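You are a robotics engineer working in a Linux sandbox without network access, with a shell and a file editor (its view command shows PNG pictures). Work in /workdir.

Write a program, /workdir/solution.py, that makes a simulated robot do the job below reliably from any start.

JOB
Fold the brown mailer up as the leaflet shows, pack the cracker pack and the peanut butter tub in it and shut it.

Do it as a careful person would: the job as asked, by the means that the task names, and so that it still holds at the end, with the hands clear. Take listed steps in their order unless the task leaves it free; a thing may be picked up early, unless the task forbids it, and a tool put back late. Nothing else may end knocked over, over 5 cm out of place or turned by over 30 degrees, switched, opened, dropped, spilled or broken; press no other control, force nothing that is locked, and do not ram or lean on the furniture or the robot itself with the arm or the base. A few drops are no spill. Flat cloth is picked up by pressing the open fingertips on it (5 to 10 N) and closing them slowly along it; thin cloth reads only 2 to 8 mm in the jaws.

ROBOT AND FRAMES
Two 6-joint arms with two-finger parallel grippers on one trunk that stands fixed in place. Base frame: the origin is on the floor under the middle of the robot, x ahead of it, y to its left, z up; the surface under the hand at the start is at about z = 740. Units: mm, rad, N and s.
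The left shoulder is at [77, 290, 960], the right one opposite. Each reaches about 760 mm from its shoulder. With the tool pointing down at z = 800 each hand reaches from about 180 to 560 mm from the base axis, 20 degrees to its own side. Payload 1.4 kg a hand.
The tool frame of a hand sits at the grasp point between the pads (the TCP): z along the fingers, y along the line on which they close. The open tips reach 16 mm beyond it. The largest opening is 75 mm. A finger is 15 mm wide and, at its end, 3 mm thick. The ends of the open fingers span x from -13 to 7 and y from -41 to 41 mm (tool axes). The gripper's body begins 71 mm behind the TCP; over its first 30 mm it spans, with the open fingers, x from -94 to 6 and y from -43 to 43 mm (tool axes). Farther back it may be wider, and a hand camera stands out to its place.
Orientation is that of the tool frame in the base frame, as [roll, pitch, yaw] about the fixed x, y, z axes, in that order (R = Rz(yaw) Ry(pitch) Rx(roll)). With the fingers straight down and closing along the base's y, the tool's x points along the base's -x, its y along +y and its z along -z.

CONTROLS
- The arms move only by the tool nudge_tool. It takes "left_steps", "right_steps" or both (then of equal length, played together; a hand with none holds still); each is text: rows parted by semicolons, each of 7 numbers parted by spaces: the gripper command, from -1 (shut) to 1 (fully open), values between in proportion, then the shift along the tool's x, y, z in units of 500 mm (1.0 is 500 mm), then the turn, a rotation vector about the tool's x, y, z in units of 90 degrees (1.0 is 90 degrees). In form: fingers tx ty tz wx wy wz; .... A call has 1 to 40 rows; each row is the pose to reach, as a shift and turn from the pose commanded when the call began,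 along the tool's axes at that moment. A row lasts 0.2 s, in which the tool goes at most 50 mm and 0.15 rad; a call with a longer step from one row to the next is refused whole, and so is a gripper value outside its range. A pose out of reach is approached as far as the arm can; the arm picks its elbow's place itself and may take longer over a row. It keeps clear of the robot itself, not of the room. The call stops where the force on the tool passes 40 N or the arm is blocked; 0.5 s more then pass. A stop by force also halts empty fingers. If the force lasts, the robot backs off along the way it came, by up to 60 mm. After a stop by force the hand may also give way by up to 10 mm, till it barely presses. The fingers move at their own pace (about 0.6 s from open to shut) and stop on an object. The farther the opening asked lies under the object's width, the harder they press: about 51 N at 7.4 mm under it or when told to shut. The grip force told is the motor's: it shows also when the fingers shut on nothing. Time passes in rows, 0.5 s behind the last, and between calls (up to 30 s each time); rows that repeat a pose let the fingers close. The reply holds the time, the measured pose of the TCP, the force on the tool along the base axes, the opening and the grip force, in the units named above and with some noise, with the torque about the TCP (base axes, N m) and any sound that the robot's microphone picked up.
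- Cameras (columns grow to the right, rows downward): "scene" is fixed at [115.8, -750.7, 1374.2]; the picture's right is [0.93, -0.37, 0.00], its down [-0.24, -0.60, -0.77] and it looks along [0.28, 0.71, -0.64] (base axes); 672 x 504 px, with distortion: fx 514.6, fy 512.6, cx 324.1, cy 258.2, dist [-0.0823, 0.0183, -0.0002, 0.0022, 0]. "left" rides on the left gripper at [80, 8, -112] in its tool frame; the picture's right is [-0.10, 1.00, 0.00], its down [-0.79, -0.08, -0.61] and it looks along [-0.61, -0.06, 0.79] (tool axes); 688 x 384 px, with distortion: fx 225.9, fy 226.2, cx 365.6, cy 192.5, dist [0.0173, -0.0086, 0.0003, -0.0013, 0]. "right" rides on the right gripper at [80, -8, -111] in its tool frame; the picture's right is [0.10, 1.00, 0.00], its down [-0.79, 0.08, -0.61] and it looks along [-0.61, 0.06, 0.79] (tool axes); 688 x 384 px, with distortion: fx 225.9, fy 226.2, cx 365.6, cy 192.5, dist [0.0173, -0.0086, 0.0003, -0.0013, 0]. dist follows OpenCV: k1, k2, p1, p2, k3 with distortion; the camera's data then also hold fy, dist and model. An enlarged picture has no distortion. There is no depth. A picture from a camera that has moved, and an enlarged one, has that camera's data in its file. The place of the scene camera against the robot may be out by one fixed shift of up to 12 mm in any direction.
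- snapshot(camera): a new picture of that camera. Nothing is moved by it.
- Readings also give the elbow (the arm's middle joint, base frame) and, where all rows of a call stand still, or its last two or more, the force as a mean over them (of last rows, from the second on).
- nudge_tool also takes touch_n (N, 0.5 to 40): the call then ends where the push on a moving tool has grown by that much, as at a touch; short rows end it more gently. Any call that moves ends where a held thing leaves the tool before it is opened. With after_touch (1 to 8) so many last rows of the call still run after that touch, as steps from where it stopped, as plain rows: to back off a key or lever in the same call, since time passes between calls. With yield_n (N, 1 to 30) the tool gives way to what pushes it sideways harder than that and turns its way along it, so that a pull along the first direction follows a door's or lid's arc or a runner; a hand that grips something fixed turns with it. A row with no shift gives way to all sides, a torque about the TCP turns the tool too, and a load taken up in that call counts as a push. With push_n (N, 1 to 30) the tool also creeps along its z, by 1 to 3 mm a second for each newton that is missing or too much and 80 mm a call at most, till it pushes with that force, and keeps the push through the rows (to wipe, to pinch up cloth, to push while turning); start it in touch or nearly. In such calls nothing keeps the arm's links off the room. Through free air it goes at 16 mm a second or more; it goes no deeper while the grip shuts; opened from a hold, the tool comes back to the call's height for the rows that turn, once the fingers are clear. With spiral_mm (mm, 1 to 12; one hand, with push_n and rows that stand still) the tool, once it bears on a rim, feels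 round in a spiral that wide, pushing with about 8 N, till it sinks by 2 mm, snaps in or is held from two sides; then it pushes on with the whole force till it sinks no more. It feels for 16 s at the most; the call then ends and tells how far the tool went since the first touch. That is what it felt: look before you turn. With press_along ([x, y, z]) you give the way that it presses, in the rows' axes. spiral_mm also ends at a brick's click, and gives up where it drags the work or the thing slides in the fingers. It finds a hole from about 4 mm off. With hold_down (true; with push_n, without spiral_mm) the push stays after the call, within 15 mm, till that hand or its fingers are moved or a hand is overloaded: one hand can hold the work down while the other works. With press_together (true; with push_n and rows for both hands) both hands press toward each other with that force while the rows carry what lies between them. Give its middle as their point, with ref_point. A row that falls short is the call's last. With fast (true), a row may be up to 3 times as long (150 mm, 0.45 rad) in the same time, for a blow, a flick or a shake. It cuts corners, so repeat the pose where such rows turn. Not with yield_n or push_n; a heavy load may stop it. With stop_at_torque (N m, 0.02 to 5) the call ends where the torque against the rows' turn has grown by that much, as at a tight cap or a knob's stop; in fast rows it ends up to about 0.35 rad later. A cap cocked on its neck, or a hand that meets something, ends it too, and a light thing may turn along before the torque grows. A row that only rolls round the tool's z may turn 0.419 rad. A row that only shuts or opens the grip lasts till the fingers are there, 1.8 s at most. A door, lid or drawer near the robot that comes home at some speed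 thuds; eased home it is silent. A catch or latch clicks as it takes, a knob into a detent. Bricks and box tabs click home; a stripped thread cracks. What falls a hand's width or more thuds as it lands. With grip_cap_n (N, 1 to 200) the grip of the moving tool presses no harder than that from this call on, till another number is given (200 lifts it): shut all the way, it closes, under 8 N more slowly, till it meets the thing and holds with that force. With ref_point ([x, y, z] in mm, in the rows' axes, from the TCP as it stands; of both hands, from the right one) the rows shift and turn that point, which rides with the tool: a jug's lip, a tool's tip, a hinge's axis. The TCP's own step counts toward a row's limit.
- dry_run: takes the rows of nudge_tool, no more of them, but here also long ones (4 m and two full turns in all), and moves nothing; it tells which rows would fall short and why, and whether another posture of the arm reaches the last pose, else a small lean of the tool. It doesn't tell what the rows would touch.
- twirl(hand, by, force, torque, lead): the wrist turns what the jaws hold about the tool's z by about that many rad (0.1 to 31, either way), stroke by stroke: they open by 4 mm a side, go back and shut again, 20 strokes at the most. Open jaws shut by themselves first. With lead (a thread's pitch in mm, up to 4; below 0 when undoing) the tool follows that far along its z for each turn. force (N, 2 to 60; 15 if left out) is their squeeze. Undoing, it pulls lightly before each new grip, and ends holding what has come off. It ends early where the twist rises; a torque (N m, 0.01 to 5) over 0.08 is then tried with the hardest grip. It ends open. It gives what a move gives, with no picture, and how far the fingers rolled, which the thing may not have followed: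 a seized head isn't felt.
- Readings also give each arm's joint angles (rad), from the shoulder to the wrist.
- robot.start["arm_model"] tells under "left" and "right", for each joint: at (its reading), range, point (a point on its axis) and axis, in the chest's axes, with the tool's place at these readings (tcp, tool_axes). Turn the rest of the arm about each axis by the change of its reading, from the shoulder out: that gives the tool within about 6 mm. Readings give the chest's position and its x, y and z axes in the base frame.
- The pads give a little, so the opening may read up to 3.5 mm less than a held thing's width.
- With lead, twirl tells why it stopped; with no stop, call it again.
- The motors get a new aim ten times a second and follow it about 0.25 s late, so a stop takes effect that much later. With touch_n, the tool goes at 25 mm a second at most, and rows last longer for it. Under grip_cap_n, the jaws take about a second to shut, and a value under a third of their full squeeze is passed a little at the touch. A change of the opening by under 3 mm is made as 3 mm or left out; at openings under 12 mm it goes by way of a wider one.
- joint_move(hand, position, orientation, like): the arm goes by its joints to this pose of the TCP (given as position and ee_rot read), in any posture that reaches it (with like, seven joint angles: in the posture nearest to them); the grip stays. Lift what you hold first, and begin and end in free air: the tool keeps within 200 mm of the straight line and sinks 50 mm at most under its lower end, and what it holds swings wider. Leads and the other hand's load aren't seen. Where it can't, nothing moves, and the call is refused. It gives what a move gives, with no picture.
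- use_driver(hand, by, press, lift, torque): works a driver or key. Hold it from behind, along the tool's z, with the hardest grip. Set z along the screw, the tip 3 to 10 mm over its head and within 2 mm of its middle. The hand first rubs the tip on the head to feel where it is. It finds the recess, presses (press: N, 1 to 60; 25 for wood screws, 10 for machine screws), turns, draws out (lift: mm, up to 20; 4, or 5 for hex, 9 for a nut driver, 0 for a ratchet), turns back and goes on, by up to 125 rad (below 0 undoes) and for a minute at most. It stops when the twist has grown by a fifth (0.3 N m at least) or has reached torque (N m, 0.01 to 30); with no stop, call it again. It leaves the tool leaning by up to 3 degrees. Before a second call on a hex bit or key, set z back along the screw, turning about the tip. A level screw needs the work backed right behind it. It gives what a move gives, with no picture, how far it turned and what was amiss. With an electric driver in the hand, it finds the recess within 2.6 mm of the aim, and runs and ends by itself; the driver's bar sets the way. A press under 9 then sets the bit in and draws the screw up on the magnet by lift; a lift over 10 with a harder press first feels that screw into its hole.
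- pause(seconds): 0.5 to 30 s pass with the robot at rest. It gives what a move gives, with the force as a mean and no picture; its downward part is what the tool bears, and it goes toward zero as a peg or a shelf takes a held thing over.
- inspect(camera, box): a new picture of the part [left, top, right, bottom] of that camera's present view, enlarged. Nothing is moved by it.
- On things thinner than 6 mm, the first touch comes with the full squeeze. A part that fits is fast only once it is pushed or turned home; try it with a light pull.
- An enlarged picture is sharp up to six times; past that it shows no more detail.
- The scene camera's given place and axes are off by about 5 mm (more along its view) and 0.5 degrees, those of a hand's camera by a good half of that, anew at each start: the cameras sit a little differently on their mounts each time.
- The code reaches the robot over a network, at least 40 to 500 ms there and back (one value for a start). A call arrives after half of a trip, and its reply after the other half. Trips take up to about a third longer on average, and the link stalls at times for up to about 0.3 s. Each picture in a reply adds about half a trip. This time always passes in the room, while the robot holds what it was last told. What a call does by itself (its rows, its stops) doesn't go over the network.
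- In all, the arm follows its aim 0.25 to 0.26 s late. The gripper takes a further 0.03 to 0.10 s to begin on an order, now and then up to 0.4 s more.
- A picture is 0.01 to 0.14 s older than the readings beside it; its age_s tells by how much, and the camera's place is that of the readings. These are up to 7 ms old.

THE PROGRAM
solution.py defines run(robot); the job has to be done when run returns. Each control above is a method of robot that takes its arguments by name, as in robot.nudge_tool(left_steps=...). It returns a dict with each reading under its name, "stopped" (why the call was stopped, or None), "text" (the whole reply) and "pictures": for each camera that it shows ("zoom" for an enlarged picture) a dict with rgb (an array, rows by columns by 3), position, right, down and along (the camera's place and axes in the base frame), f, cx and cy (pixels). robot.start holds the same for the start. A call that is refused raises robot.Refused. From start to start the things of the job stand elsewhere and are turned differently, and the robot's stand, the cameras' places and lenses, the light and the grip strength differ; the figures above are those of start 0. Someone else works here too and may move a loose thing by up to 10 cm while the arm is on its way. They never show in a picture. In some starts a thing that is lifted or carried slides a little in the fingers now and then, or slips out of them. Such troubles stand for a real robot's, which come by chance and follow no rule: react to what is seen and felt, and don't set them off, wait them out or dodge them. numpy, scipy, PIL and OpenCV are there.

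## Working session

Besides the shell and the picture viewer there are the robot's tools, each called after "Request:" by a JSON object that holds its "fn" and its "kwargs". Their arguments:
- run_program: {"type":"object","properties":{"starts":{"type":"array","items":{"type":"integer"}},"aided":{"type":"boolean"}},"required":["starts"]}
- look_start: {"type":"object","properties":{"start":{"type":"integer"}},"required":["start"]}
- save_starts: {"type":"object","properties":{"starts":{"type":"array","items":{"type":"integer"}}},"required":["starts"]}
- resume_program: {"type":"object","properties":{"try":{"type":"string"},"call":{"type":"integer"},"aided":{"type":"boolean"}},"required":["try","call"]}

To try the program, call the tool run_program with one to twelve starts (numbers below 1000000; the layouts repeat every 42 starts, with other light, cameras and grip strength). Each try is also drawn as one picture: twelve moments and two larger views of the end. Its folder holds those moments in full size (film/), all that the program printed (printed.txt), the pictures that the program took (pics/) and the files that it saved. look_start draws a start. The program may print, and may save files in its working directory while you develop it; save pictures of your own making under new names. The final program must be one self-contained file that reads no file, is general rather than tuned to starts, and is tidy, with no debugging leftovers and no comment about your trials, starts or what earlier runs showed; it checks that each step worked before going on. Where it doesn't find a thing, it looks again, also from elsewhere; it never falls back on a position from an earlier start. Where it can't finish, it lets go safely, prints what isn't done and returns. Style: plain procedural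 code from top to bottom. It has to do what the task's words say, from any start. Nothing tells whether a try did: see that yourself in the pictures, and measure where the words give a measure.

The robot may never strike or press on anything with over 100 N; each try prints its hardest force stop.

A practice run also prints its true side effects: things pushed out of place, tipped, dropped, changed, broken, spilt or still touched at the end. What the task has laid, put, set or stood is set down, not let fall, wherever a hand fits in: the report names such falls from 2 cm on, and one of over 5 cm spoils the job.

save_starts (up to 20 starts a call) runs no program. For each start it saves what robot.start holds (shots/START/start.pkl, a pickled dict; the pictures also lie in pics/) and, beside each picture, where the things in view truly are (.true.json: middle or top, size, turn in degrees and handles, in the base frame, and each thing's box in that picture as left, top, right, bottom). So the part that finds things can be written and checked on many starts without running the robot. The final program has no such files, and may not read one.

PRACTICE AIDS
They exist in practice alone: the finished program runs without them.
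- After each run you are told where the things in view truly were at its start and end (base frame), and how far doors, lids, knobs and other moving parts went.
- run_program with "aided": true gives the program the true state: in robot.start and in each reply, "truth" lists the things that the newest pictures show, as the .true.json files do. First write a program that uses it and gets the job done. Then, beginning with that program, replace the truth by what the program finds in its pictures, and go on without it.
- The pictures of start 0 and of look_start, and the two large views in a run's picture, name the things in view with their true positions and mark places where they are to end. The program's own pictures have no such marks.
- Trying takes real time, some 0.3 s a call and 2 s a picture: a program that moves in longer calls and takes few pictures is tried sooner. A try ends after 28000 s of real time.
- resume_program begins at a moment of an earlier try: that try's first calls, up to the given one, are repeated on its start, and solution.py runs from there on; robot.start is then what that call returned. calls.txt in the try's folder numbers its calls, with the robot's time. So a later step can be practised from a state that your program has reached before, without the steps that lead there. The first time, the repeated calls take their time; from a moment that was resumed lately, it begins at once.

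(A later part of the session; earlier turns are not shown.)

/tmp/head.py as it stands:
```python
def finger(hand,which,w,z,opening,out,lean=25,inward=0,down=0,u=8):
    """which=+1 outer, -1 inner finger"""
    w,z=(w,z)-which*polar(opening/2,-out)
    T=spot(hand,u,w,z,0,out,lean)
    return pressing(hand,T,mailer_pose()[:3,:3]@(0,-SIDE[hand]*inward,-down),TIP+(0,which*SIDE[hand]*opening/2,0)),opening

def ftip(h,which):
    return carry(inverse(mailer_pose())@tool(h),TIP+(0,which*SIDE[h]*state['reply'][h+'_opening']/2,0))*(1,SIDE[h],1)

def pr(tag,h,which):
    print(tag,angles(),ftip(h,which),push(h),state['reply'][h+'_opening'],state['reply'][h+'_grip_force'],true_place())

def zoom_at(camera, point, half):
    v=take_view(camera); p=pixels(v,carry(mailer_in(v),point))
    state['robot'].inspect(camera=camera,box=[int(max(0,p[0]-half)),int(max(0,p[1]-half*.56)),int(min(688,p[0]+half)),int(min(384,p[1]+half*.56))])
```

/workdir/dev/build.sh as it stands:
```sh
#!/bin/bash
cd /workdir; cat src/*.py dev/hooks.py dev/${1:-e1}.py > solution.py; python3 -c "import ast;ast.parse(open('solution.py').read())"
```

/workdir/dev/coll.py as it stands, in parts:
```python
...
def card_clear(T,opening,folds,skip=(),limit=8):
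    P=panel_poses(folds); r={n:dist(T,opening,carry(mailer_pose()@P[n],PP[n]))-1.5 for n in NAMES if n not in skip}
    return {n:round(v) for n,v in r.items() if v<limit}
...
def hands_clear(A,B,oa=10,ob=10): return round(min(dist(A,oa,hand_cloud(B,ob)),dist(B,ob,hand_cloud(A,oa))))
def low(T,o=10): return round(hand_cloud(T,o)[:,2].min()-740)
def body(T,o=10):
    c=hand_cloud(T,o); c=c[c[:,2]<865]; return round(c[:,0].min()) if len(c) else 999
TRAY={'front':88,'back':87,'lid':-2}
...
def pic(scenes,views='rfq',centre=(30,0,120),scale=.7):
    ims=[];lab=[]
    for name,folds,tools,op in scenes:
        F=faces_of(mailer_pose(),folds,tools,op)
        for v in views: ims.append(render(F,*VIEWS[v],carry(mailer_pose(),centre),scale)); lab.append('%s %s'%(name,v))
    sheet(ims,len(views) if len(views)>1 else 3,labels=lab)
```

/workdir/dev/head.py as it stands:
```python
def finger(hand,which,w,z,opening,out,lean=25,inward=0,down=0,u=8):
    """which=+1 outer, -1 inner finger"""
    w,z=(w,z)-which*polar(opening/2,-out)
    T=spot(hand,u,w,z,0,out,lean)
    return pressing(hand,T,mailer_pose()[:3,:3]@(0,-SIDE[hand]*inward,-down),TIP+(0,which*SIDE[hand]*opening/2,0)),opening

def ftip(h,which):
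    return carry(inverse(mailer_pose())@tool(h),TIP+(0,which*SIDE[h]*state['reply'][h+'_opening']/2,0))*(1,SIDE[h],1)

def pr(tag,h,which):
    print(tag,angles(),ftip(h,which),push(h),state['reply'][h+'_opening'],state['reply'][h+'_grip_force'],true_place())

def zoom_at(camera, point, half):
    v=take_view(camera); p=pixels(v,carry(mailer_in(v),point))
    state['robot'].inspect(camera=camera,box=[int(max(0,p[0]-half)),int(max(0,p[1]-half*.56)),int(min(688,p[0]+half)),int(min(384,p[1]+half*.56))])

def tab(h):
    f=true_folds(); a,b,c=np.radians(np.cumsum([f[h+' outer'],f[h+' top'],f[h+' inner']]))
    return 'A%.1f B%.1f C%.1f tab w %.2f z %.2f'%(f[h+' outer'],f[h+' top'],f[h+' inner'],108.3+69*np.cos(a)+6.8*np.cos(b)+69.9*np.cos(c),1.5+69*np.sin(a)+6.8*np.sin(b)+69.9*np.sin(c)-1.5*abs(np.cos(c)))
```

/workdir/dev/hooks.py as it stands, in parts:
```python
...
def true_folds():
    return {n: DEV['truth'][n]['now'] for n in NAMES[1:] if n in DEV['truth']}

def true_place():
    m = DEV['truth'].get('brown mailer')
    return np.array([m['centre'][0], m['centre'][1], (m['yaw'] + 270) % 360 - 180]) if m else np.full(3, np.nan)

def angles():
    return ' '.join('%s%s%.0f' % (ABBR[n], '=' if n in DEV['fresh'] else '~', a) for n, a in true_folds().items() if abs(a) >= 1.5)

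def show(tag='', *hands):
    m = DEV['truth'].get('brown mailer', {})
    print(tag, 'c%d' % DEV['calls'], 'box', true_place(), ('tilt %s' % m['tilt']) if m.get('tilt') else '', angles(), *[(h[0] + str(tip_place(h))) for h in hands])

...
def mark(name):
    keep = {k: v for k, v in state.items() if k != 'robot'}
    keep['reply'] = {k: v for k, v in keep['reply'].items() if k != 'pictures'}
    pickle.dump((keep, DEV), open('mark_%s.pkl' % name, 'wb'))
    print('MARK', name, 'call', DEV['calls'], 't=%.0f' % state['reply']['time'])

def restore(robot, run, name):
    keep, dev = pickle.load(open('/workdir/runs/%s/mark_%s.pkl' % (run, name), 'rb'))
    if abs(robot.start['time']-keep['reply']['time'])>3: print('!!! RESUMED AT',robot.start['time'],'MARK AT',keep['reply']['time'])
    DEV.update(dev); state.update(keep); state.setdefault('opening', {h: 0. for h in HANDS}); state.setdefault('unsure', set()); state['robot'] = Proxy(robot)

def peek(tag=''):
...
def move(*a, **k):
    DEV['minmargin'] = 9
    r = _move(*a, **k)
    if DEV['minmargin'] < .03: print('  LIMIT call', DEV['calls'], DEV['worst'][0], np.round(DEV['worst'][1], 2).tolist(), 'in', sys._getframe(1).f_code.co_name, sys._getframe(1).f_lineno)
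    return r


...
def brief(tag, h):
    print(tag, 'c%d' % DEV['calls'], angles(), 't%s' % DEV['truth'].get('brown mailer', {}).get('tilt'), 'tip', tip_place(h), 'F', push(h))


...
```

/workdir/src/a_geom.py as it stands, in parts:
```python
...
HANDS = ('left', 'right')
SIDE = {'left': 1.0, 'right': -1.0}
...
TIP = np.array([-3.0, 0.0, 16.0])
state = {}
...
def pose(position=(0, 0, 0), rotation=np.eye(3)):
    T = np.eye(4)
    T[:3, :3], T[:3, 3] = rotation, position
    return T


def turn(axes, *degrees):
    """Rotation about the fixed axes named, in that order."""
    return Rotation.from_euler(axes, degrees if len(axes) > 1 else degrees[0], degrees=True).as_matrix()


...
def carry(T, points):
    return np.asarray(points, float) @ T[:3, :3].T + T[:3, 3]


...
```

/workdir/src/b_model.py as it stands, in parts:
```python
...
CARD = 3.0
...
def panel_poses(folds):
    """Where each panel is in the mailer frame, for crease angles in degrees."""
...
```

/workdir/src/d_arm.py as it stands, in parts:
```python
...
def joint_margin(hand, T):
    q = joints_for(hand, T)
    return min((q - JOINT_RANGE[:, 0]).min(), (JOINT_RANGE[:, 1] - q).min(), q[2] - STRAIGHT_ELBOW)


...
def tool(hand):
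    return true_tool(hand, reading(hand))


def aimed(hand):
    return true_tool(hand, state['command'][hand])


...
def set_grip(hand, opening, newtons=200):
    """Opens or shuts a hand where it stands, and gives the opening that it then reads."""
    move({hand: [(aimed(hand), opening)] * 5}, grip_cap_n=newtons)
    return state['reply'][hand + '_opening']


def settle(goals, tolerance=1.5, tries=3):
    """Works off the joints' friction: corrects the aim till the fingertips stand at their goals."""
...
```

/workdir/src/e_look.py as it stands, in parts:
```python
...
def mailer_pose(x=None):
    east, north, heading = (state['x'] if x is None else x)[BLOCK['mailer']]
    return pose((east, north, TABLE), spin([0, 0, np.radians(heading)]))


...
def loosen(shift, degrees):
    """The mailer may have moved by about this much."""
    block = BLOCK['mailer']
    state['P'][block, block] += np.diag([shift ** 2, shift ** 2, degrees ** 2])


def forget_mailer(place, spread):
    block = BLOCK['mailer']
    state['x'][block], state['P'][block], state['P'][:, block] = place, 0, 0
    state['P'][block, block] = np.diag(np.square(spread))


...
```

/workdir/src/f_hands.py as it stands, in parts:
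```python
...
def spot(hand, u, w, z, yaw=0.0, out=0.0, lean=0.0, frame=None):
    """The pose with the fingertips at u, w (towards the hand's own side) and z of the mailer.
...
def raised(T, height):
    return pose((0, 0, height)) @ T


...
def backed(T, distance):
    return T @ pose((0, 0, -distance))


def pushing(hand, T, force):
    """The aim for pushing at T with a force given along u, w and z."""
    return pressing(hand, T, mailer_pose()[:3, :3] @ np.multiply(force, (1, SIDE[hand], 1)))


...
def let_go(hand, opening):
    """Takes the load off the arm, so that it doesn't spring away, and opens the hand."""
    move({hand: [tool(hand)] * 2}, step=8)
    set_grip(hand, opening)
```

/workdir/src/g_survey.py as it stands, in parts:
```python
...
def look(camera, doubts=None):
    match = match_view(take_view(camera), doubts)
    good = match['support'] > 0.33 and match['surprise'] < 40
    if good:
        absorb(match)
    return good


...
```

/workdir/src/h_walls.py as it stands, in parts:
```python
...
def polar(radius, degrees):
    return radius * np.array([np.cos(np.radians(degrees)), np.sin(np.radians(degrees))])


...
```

```bash
cd /workdir; cat > /tmp/t.py <<'E'
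import sys; sys.path.insert(0,'/workdir/dev')
from coll import *
def on_panel(hand,name,u,w,tipped,folds):
    F=mailer_pose()@panel_poses(folds)[name]@pose((u,SIDE[hand]*w,1.5),turn('y',90))
    return spot(hand,0,0,0,90,tipped,frame=F)
np.set_printoptions(precision=2,suppress=True)
for x in (370,410):
  for lid in (-15,-2):
    for tipped in (30,45,60,75):
      state['x'][66:]=(x,0,0); row=[]
      for a in (0,45,90,105,120,135,150):
        f={**TRAY,'lid':lid if a else -2,'right wing':85,'left wing':85,'flap':a}
        T=on_panel('right','flap',284,40,tipped,f)
        c=card_clear(T,3,f,('flap',),2)
        row.append('%d: m%.2f b%d %s'%(a,joint_margin('right',T),body(T),c or ''))
      print(x,lid,tipped,' | '.join(row))
state['x'][66:]=(370,0,0)
sc=[]
for a in (0,143):
    f={**TRAY,'right wing':a}; sc.append((a,f,{h:on_panel(h,h+' wing',205,128,48,f) for h in HANDS},{'left':3,'right':3}))
f={**TRAY,'right wing':85,'left wing':85,'flap':110}; sc.append((110,f,{'right':on_panel('right','flap',284,40,45,f)},{'right':3}))
pic(sc,'rft',scale=.55)
E
python3 /tmp/t.py
```

```text
370 -15 30 0: m0.17 b999  | 45: m0.99 b999  | 90: m0.57 b999  | 105: m0.07 b999  | 120: m-0.42 b192  | 135: m-0.73 b199 {'front': -8, 'right front ear': -4, 'right outer': -7, 'right top': -7, 'right inner': -6, 'right wing': 1} | 150: m-0.89 b235 {'floor': -12, 'front': -29, 'right front ear': -36, 'right back ear': -2, 'right outer': -36, 'right top': -27, 'right inner': -36, 'right wing': -7}
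370 -15 45 0: m0.46 b999  | 45: m0.94 b999  | 90: m0.51 b999  | 105: m0.02 b999 {'right wing': -1} | 120: m-0.41 b220 {'right wing': -7} | 135: m-0.69 b224 {'right outer': 0, 'right top': 0, 'right inner': 1, 'right wing': -12} | 150: m-0.85 b256 {'lid': 1, 'right front ear': -11, 'right back ear': -2, 'right outer': -23, 'right top': -23, 'right inner': -20, 'right wing': -16}
370 -15 60 0: m0.54 b999  | 45: m0.70 b999  | 90: m0.45 b999 {'right wing': 1} | 105: m0.03 b999 {'right wing': -10} | 120: m-0.33 b267 {'right wing': -12} | 135: m-0.58 b264 {'right wing': -12} | 150: m-0.74 b289 {'lid': 2, 'right back ear': -3, 'right outer': -3, 'right top': -7, 'right inner': -7, 'right wing': -12}
370 -15 75 0: m0.30 b999  | 45: m0.40 b999  | 90: m0.39 b999 {'right wing': -2} | 105: m0.09 b999 {'right wing': -9} | 120: m-0.17 b325 {'right wing': -9} | 135: m-0.38 b332 {'right wing': -11} | 150: m-0.52 b333 {'lid': -3, 'right back ear': 2, 'right outer': 0, 'right top': -1, 'right inner': -1, 'right wing': -12}
370 -2 30 0: m0.17 b999  | 45: m0.98 b999  | 90: m0.12 b999  | 105: m-0.43 b164  | 120: m-0.78 b167  | 135: m-0.96 b201 {'front': -34, 'right front ear': -30, 'right outer': -28, 'right top': -28, 'right inner': -30, 'right wing': 1} | 150: m-1.03 b252 {'floor': -30, 'front': -24, 'right front ear': -36, 'right back ear': -11, 'right outer': -36, 'right top': -17, 'right inner': -36, 'right wing': -7}
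370 -2 45 0: m0.46 b999  | 45: m0.85 b999  | 90: m0.06 b999  | 105: m-0.43 b192 {'right wing': -1} | 120: m-0.75 b192 {'right wing': -7} | 135: m-0.92 b222 {'right front ear': -13, 'right outer': -16, 'right top': -16, 'right inner': -14, 'right wing': -12} | 150: m-1.00 b268 {'lid': 1, 'right front ear': -19, 'right back ear': -13, 'right outer': -30, 'right top': -30, 'right inner': -25, 'right wing': -16}
370 -2 60 0: m0.54 b999  | 45: m0.78 b999  | 90: m0.04 b999 {'right wing': 1} | 105: m-0.35 b236 {'right wing': -10} | 120: m-0.64 b240 {'right wing': -12} | 135: m-0.81 b257 {'right outer': 1, 'right top': -3, 'right inner': -3, 'right wing': -12} | 150: m-0.90 b294 {'lid': 2, 'right back ear': -5, 'right outer': -5, 'right top': -10, 'right inner': -10, 'right wing': -12}
370 -2 75 0: m0.30 b999  | 45: m0.46 b999  | 90: m0.08 b999 {'right wing': -2} | 105: m-0.20 b999 {'right wing': -9} | 120: m-0.43 b308 {'right wing': -9} | 135: m-0.58 b302 {'right wing': -11} | 150: m-0.69 b328 {'lid': -3, 'right back ear': -2, 'right outer': -5, 'right top': -6, 'right inner': -2, 'right wing': -12}
410 -15 30 0: m-0.07 b999  | 45: m0.95 b999  | 90: m0.68 b999  | 105: m0.15 b999  | 120: m-0.31 b232  | 135: m-0.61 b239 {'front': -8, 'right front ear': -4, 'right outer': -7, 'right top': -7, 'right inner': -6, 'right wing': 1} | 150: m-0.76 b275 {'floor': -12, 'front': -29, 'right front ear': -36, 'right back ear': -2, 'right outer': -36, 'right top': -27, 'right inner': -36, 'right wing': -7}
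410 -15 45 0: m0.29 b999  | 45: m0.91 b999  | 90: m0.59 b999  | 105: m0.11 b999 {'right wing': -1} | 120: m-0.29 b260 {'right wing': -7} | 135: m-0.56 b264 {'right outer': 0, 'right top': 0, 'right inner': 1, 'right wing': -12} | 150: m-0.72 b296 {'lid': 1, 'right front ear': -11, 'right back ear': -2, 'right outer': -23, 'right top': -23, 'right inner': -20, 'right wing': -16}
410 -15 60 0: m0.53 b999  | 45: m0.67 b999  | 90: m0.53 b999 {'right wing': 1} | 105: m0.13 b999 {'right wing': -10} | 120: m-0.20 b307 {'right wing': -12} | 135: m-0.45 b304 {'right wing': -12} | 150: m-0.61 b329 {'lid': 2, 'right back ear': -3, 'right outer': -3, 'right top': -7, 'right inner': -7, 'right wing': -12}
410 -15 75 0: m0.29 b999  | 45: m0.38 b999  | 90: m0.48 b999 {'right wing': -2} | 105: m0.20 b999 {'right wing': -9} | 120: m-0.05 b365 {'right wing': -9} | 135: m-0.25 b372 {'right wing': -11} | 150: m-0.40 b373 {'lid': -3, 'right back ear': 2, 'right outer': 0, 'right top': -1, 'right inner': -1, 'right wing': -12}
410 -2 30 0: m-0.07 b999  | 45: m0.93 b999  | 90: m0.19 b999  | 105: m-0.31 b204  | 120: m-0.65 b207  | 135: m-0.83 b241 {'front': -34, 'right front ear': -30, 'right outer': -28, 'right top': -28, 'right inner': -30, 'right wing': 1} | 150: m-0.91 b292 {'floor': -30, 'front': -24, 'right front ear': -36, 'right back ear': -11, 'right outer': -36, 'right top': -17, 'right inner': -36, 'right wing': -7}
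410 -2 45 0: m0.29 b999  | 45: m0.88 b999  | 90: m0.14 b999  | 105: m-0.31 b232 {'right wing': -1} | 120: m-0.61 b232 {'right wing': -7} | 135: m-0.79 b262 {'right front ear': -13, 'right outer': -16, 'right top': -16, 'right inner': -14, 'right wing': -12} | 150: m-0.87 b308 {'lid': 1, 'right front ear': -19, 'right back ear': -13, 'right outer': -30, 'right top': -30, 'right inner': -25, 'right wing': -16}
410 -2 60 0: m0.53 b999  | 45: m0.75 b999  | 90: m0.14 b999 {'right wing': 1} | 105: m-0.23 b276 {'right wing': -10} | 120: m-0.50 b280 {'right wing': -12} | 135: m-0.68 b297 {'right outer': 1, 'right top': -3, 'right inner': -3, 'right wing': -12} | 150: m-0.78 b334 {'lid': 2, 'right back ear': -5, 'right outer': -5, 'right top': -10, 'right inner': -10, 'right wing': -12}
410 -2 75 0: m0.29 b999  | 45: m0.43 b999  | 90: m0.18 b999 {'right wing': -2} | 105: m-0.09 b999 {'right wing': -9} | 120: m-0.30 b348 {'right wing': -9} | 135: m-0.46 b342 {'right wing': -11} | 150: m-0.57 b368 {'lid': -3, 'right back ear': -2, 'right outer': -5, 'right top': -6, 'right inner': -2, 'right wing': -12}
```

View /tmp/a.png

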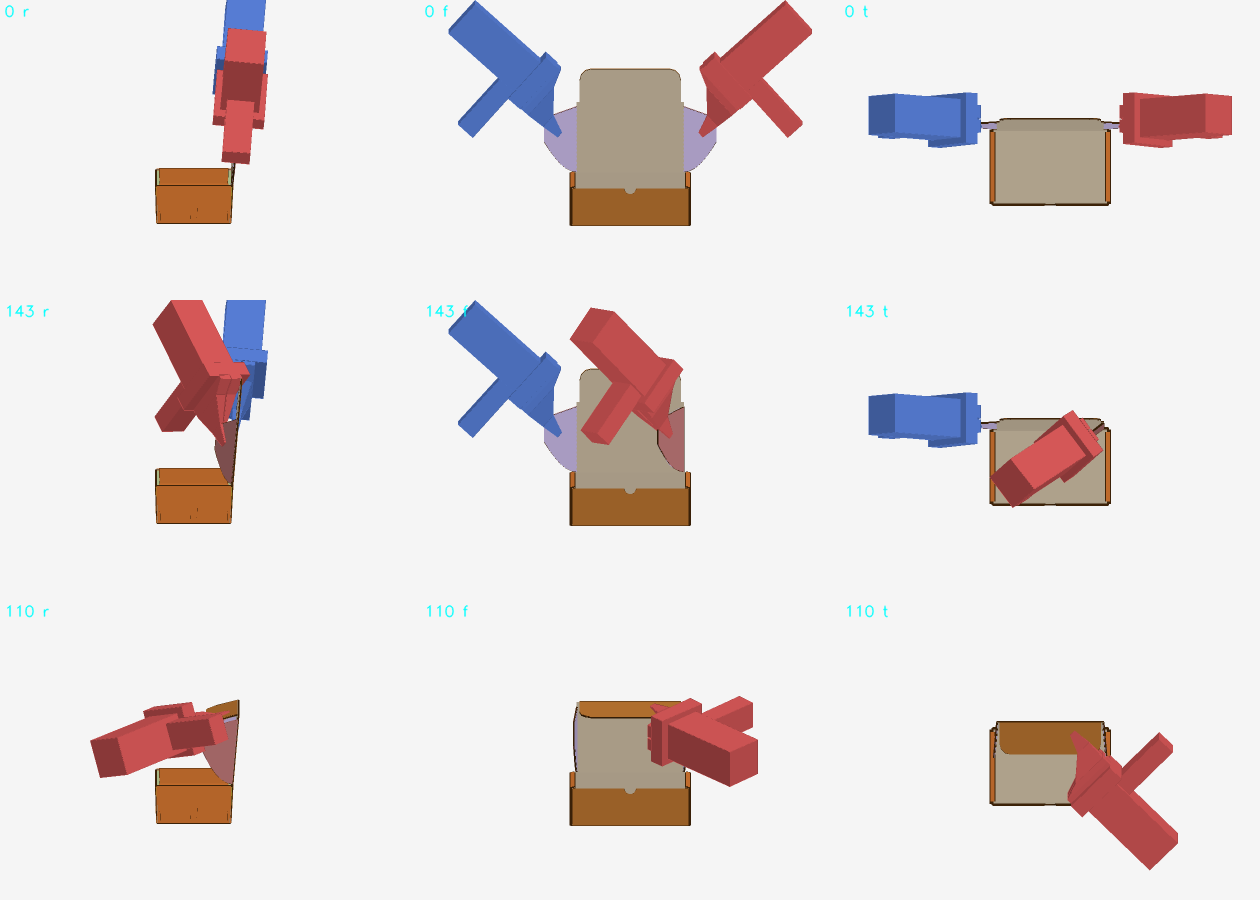

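```bash
cd /workdir; cat > src/k_lid.py <<'E'

# ---------------------------------------------------------------- the lid

def on_panel(hand, name, u, w, tipped, changes=None):
    """The hand astride a panel, its fingertips at u, w of the flat blank, reaching in over the far edge."""
    panel = mailer_pose() @ panel_poses({**state['folds'], **(changes or {})})[name]
    return spot(hand, 0, 0, 0, 90, tipped, frame=panel @ pose((u, SIDE[hand] * w, CARD / 2), turn('y', 90)))


def on_wing(hand, degrees):
    return on_panel(hand, hand + ' wing', 205, 128, 48, {hand + ' wing': degrees})


def take_wings():
    grasps = {hand: on_wing(hand, state['folds'].get(hand + ' wing', 0.0)) for hand in HANDS}
    move({hand: (backed(T, 70), 45) for hand, T in grasps.items()})
    move(grasps, step=15)
    settle(grasps)
    move({hand: [(aimed(hand), 0)] * 5 for hand in HANDS}, grip_cap_n=200)


def turn_wing(hand, angles, dwell=0):
    path = [on_wing(hand, angle) for angle in angles]
    move({hand: path + path[-1:] * dwell}, step=12)
    state['folds'][hand + ' wing'] = angles[-1]


def on_flap(hand, flap, lid):
    return on_panel(hand, 'flap', 284, 30, 40, {'flap': flap, 'lid': lid})
E
cat dev/head.py - > dev/e1.py <<'E'

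def run(robot):
    restore(robot,'061_start16','tray')
    peek()
    state['folds']=true_folds(); forget_mailer(true_place()+(-4,4,1),(4,4,2))
    move({k:spot(k,-30,150,140,20,20,15) for k in HANDS})
    for k in HANDS: look(k,{'back':3,'lid':4,'front':3})
    mark('tray')
    take_wings(); show('wings','left','right')
    turn_wing('right',np.linspace(0,143,12),14); brief('R143','right')
    turn_wing('right',np.linspace(143,55,7)); brief('R55','right')
    turn_wing('left',np.linspace(0,143,12),14); brief('L143','left')
    turn_wing('left',np.linspace(143,80,5)); turn_wing('right',[55,68,80]); show('80')
    move({h:[tool(h)]*2 for h in HANDS},step=8); move({h:[(aimed(h),30)]*4 for h in HANDS})
    move({h:backed(tool(h),60) for h in HANDS},step=15); 
    move({k:spot(k,-60,150,160,20,20,15) for k in HANDS}); peek('wings')
    loosen(3,2)
    for k in HANDS: look(k,{'lid':5,'left wing':8,'right wing':8,'flap':5})
    mark('wings')
    h='right'; lid=state['folds']['lid']
    G=on_flap(h,state['folds'].get('flap',0),lid)
    move({h:[(raised(tool(h),120),45),backed(G,80)]}); move({h:G},step=15); settle({h:G}); print(set_grip(h,0)); brief('flap',h)
    for a,l in ((0,lid),(20,-4),(40,-8),(60,-12),(80,-15),(103,-15)):
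        move({h:pushing(h,on_flap(h,a,l),(0,0,-6))},step=10); brief(a,h)
    move({h:[aimed(h)]*12}); show()
    move({h:[on_flap(h,a,l) for a,l in ((85,-10),(65,-3))]},step=10); let_go(h,30); move({h:backed(tool(h),70)},step=15)
    peek('flap'); mark('flap')
E
dev/build.sh
```

```text
(no output)
```

Request:
{"fn": "resume_program", "kwargs": {"try": "061_start16", "call": 250, "aided": true}}

```text
start 16: the program ran to its end; ended at 517 s after 39 calls; force stops 0; side effects: none; picture: runs/062_start16/film.png
truly, at the start (base frame, mm): brown mailer middle [317.0, -63.0, 741.0], turned -121.0 degrees; cracker pack middle [428.0, -468.0, 749.0], turned 176.0 degrees; brown mailer inside top [321.0, -65.0, 743.0], turned -121.0 degrees; peanut butter tub middle [460.0, 274.0, 752.0], turned -111.0 degrees; brown mailer left front ear middle [302.0, 104.0, 741.0], turned to -0.0 degrees (shut 90.0, open 0.0); brown mailer left outer wall middle [392.0, 60.0, 741.0], turned to 0.0 degrees (shut 90.0, open 0.0); brown mailer left wall top middle [411.0, 92.0, 741.0], turned to 0.0 degrees (shut 90.0, open 0.0); brown mailer left inner wall middle [431.0, 124.0, 741.0], turned to 0.0 degrees (shut 90.0, open 0.0); brown mailer front wall middle [231.0, -10.0, 741.0], turned to 0.0 degrees (shut 90.0, open 0.0); brown mailer right outer wall middle [243.0, -185.0, 741.0], turned to 0.0 degrees (shut 90.0, open 0.0); brown mailer right back ear middle [333.0, -230.0, 741.0], turned to 0.0 degrees (shut 90.0, open 0.0); brown mailer left back ear middle [473.0, 1.0, 741.0], turned to 0.0 degrees (shut 90.0, open 0.0); brown mailer right wall top middle [223.0, -217.0, 741.0], turned to 0.0 degrees (shut 90.0, open 0.0); brown mailer right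 inner wall middle [204.0, -249.0, 741.0], turned to 0.0 degrees (shut 90.0, open 0.0); brown mailer right front ear middle [162.0, -126.0, 741.0], turned to -0.0 degrees (shut 90.0, open 0.0); brown mailer back wall middle [404.0, -115.0, 741.0], turned to -0.0 degrees (shut 90.0, open 0.0)
truly, at the end (base frame, mm): brown mailer middle [390.0, -8.0, 741.0], turned -85.0 degrees; cracker pack middle [428.0, -468.0, 749.0], turned 176.0 degrees; brown mailer inside top [394.0, -8.0, 743.0], turned -85.0 degrees; peanut butter tub middle [460.0, 274.0, 752.0], turned -111.0 degrees; brown mailer right lid wing middle [441.0, -110.0, 876.0], turned to 70.6 degrees (shut 90.0, open 0.0); brown mailer tuck flap middle [430.0, -5.0, 958.0], turned to 54.4 degrees (shut 90.0, open 0.0); brown mailer left lid wing middle [425.0, 106.0, 876.0], turned to 57.3 degrees (shut 90.0, open 0.0); brown mailer right wall top middle [400.0, -113.0, 811.0], turned to 80.9 degrees (shut 90.0, open 0.0); brown mailer lid middle [456.0, -3.0, 875.0], turned to 1.1 degrees (shut 90.0, open 0.0); brown mailer left wall top middle [381.0, 96.0, 811.0], turned to 80.1 degrees (shut 90.0, open 0.0); brown mailer left front ear middle [344.0, 93.0, 775.0], turned to 89.6 degrees (shut 90.0, open 0.0); brown mailer left outer wall middle [381.0, 100.0, 776.0], turned to 89.7 degrees (shut 90.0, open 0.0); brown mailer left inner wall middle [381.0, 93.0, 778.0], turned to 99.2 degrees (shut 90.0, open 0.0); brown mailer right inner wall middle [400.0, -109.0, 778.0], turned to 98.4 degrees (shut 90.0, open 0.0); brown mailer right outer wall middle [400.0, -117.0, 776.0], turned to 89.7 degrees (shut 90.0, open 0.0); brown mailer right front ear middle [363.0, -116.0, 775.0], turned to 89.6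 degrees (shut 90.0, open 0.0)
truly, parts that move: brown mailer left front ear turns from 90 (shut) to 0 (open) degrees: -0 at the start, -0 to 89.9 on the way, 89.6 at the end; brown mailer left outer wall turns from 90 (shut) to 0 (open) degrees: 0 at the start, 0 to 90.3 on the way, 89.7 at the end; brown mailer left wall top turns from 90 (shut) to 0 (open) degrees: 0 at the start, 0 to 80.1 on the way, 80.1 at the end; brown mailer left inner wall turns from 90 (shut) to 0 (open) degrees: 0 at the start, 0 to 111 on the way, 99.2 at the end; brown mailer front wall turns from 90 (shut) to 0 (open) degrees: 0 at the start, 0 to 89.4 on the way, 89.4 at the end; brown mailer right outer wall turns from 90 (shut) to 0 (open) degrees: 0 at the start, 0 to 90.2 on the way, 89.7 at the end; brown mailer right back ear turns from 90 (shut) to 0 (open) degrees: 0 at the start, 0 to 89.8 on the way, 89.6 at the end; brown mailer left back ear turns from 90 (shut) to 0 (open) degrees: 0 at the start, 0 to 89.9 on the way, 89.6 at the end
 lbe~90 lo=90 lt=80 li=99 rfe=90 rbe~90 ro=90 rt=81 ri=98 l[ 70.  128.2 140.1] r[ 69.6 128.6 140.3]
R143 c260 F~89 B=89 T=-9 lfe~90 lbe~90 lo=90 lt=80 li=99 rfe=90 rbe~90 ro=90 rt=81 ri=98 rw=142 t0 tip [ 49.6  71.  140.4] F [-0.   0.2  0.7]
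R55 c261 F~89 B~89 lfe=90 lbe~90 lo=90 lt=80 li=99 lw=-2 rfe=90 rbe~90 ro=90 rt=81 ri=98 rw=57 t0 tip [ 44.3 115.5 140.2] F [-1.3  0.4  1.4]
  REACH call 262 ['left hand out of reach, approached as far as the arm can: row 23 (row 23: the arm would meet the other arm; short by 24.0 mm and 0.122 rad)']
  LIMIT call 262 left [0.85, 1.04, 0.74, 1.7, 2.34, 2.02] in turn_wing 1034
L143 c262 F~89 B=89 lfe~90 lbe~90 lo=90 lt=80 li=99 lw=132 rfe=90 rbe~90 ro=90 rt=81 ri=98 rw=58 t0 tip [ 47.7  76.1 141.8] F [-9.1 -5.3 23.3]
  LIMIT call 263 left [0.85, 1.04, 0.74, 1.7, 2.34, 2.02] in turn_wing 1034
80 c264 box [375. -19.   9.] tilt 6 F~89 B~89 lfe=90 lbe~90 lo=90 lt=80 li=99 lw=68 rfe=90 rbe~90 ro=90 rt=81 ri=98 rw=82
PEEK wings c269 box [371. -21.  11.]  F=89 B~89 lfe=90 lbe~90 lo=90 lt=80 li=99 lw=57 rfe=90 rbe~90 ro=90 rt=81 ri=98 rw=71
MARK wings call 271 t=490
  LIMIT call 272 right [0.24, 0.7, 0.72, 1.64, 0.88, -1.41] in run 1221
2.3
flap c277 F~89 B=90 lfe~90 lbe~90 lo=90 lt=80 li=99 lw=57 rfe=90 rbe~90 ro=90 rt=81 ri=98 rw=71 t0 tip [ 69.8  29.8 221. ] F [ 0.2 -0.1 -0.1]
0 c278 F~89 B=90 lfe~90 lbe~90 lo=90 lt=80 li=99 lw=57 rfe=90 rbe~90 ro=90 rt=81 ri=98 rw=71 t0 tip [ 70.3  31.7 219.2] F [ 0.5 -0.9 -7.1]
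20 c279 F~89 B=90 L=3 T=12 lfe~90 lbe~90 lo=90 lt=80 li=99 lw=57 rfe=90 rbe~90 ro=90 rt=81 ri=98 rw=71 t3 tip [ 68.6  31.5 217.8] F [ 2.  -1.4 -7.7]
40 c280 F~89 B=90 L=5 T=33 lfe~90 lbe~90 lo=90 lt=80 li=99 lw=57 rfe=90 rbe~90 ro=90 rt=81 ri=98 rw=71 t9 tip [ 77.6  31.5 213.7] F [ 2.2 -1.6 -7.7]
60 c281 F~89 B=90 L=5 T=54 lfe~90 lbe~90 lo=90 lt=80 li=99 lw=57 rfe=90 rbe~90 ro=90 rt=81 ri=98 rw=71 t13 tip [ 84.2  31.7 207.8] F [ 1.9 -1.3 -7. ]
80 c282 F~89 B=90 L=5 T=73 lfe~90 lbe~90 lo=90 lt=80 li=99 lw=57 rfe=90 rbe~90 ro=90 rt=81 ri=98 rw=71 t15 tip [ 87.7  31.4 201.7] F [-0.2 -0.1 -5.3]
103 c283 F~89 B=90 L=5 T=97 lfe~90 lbe~90 lo=90 lt=80 li=99 lw=57 rfe=90 rbe~90 ro=90 rt=81 ri=98 rw=71 t16 tip [ 87.4  31.1 195.8] F [-1.   0.3 -6. ]
 c284 box [387. -10.   5.] tilt 16 F~89 B=90 L=5 T=98 lfe~90 lbe~90 lo=90 lt=80 li=99 lw=57 rfe=90 rbe~90 ro=90 rt=81 ri=98 rw=71
PEEK flap c289 box [390.  -8.   5.]  F~89 B~90 T=54 lfe~90 lbe=90 lo=90 lt=80 li=99 lw=57 rfe=90 rbe~90 ro=90 rt=81 ri=98 rw=71
MARK flap call 289 t=517
```

```bash
cd /workdir
cat >> src/k_lid.py <<'E'


def lid_frame(degrees):
    """At the lid's hinge: z along the lid, x out of its back."""
    return mailer_pose() @ panel_poses({**state['folds'], 'lid': degrees})['lid'] @ pose((135.5, 0, CARD / 2), turn('y', 90))


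def flap_jaws(hand, degrees, behind):
    """The front fingertip on the flap that stands at this angle, the other one so far behind the lid."""
    s, depth = polar(42, degrees) + polar(1.5, degrees - 90)
    return spot(hand, (behind - depth) / 2, 25, 128.5 + s, 90, 38, frame=lid_frame(state['folds']['lid'])), behind + depth


def astride_lid(hand, lid, wing, gap=0):
    """The inner finger behind the lid, the outer one against the outside of a wing at this angle."""
    w, depth = polar(40, wing) + (97, 0) + polar(6, wing - 110)
    yaw = -np.degrees(np.arcsin((depth + 7 + gap) / 75))
    T = spot(hand, 0, 0, 0, yaw, 30, frame=np.eye(4))
    outer = carry(T, TIP + (0, SIDE[hand] * 37.5, 0))
    return lid_frame(lid) @ pose((-depth, SIDE[hand] * w, 80) - outer) @ T
E
cat > /tmp/t.py <<'E'
import sys; sys.path.insert(0,'/workdir/dev')
from coll import *
sc=[]
for x in (350,390):
    state['x'][66:]=(x,0,0)
    for a,b in ((40,15),(90,15),(130,10),(165,4)):
        f=state['folds']={**TRAY,'right wing':45,'left wing':45,'flap':a}
        T,o=flap_jaws('right',a,b); print(x,'flap',a,'m%.2f'%joint_margin('right',T),round(o),card_clear(T,o,f,(),3))
    for lid,wing,gap in ((-2,25,12),(-2,60,5),(-2,100,0),(20,100,0),(40,100,0),(55,100,0)):
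        f=state['folds']={**TRAY,'right wing':wing,'left wing':wing,'flap':95,'lid':lid}
        T={h:astride_lid(h,lid,wing,gap) for h in HANDS}
        print(x,'lid',lid,wing,'m%.2f'%joint_margin('right',T['right']),'hands',hands_clear(T['left'],T['right'],75,75),'low',low(T['right'],75),'body',body(T['right'],75),card_clear(T['right'],75,f,(),6))
        if x==350 and (lid,wing) in ((-2,25),(-2,100),(55,100)): sc.append((lid,f,T,{'left':75,'right':75}))
state['x'][66:]=(350,0,0)
pic(sc,'rft',scale=.6)
E
python3 /tmp/t.py
```

```text
350 flap 40 m0.37 41 {'flap': -3}
350 flap 90 m0.52 57 {'flap': -3}
350 flap 130 m0.63 43 {'flap': -2}
350 flap 165 m0.67 16 {'lid': 2, 'flap': -1}
350 lid -2 25 m0.41 hands 118 low 148 body 999 {'right wing': -2}
350 lid -2 60 m0.47 hands 96 low 150 body 999 {'lid': 3, 'flap': 3, 'right wing': 0}
350 lid -2 100 m0.52 hands 58 low 151 body 999 {'lid': -1, 'flap': -1, 'right wing': 2}
350 lid 20 100 m0.98 hands 58 low 134 body 999 {'lid': -1, 'flap': -1, 'right wing': 2}
350 lid 40 100 m0.52 hands 58 low 108 body 320 {'lid': -1, 'flap': -1, 'right wing': 2}
350 lid 55 100 m0.23 hands 58 low 85 body 164 {'lid': -1, 'flap': -1, 'right wing': 2}
390 flap 40 m0.20 41 {'flap': -3}
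390 flap 90 m0.39 57 {'flap': -3}
390 flap 130 m0.50 43 {'flap': -2}
390 flap 165 m0.54 16 {'lid': 2, 'flap': -1}
390 lid -2 25 m0.26 hands 118 low 148 body 999 {'right wing': -2}
390 lid -2 60 m0.35 hands 96 low 150 body 999 {'lid': 3, 'flap': 3, 'right wing': 0}
390 lid -2 100 m0.40 hands 58 low 151 body 999 {'lid': -1, 'flap': -1, 'right wing': 2}
390 lid 20 100 m1.06 hands 58 low 134 body 999 {'lid': -1, 'flap': -1, 'right wing': 2}
390 lid 40 100 m0.66 hands 58 low 108 body 360 {'lid': -1, 'flap': -1, 'right wing': 2}
390 lid 55 100 m0.37 hands 58 low 85 body 204 {'lid': -1, 'flap': -1, 'right wing': 2}
```

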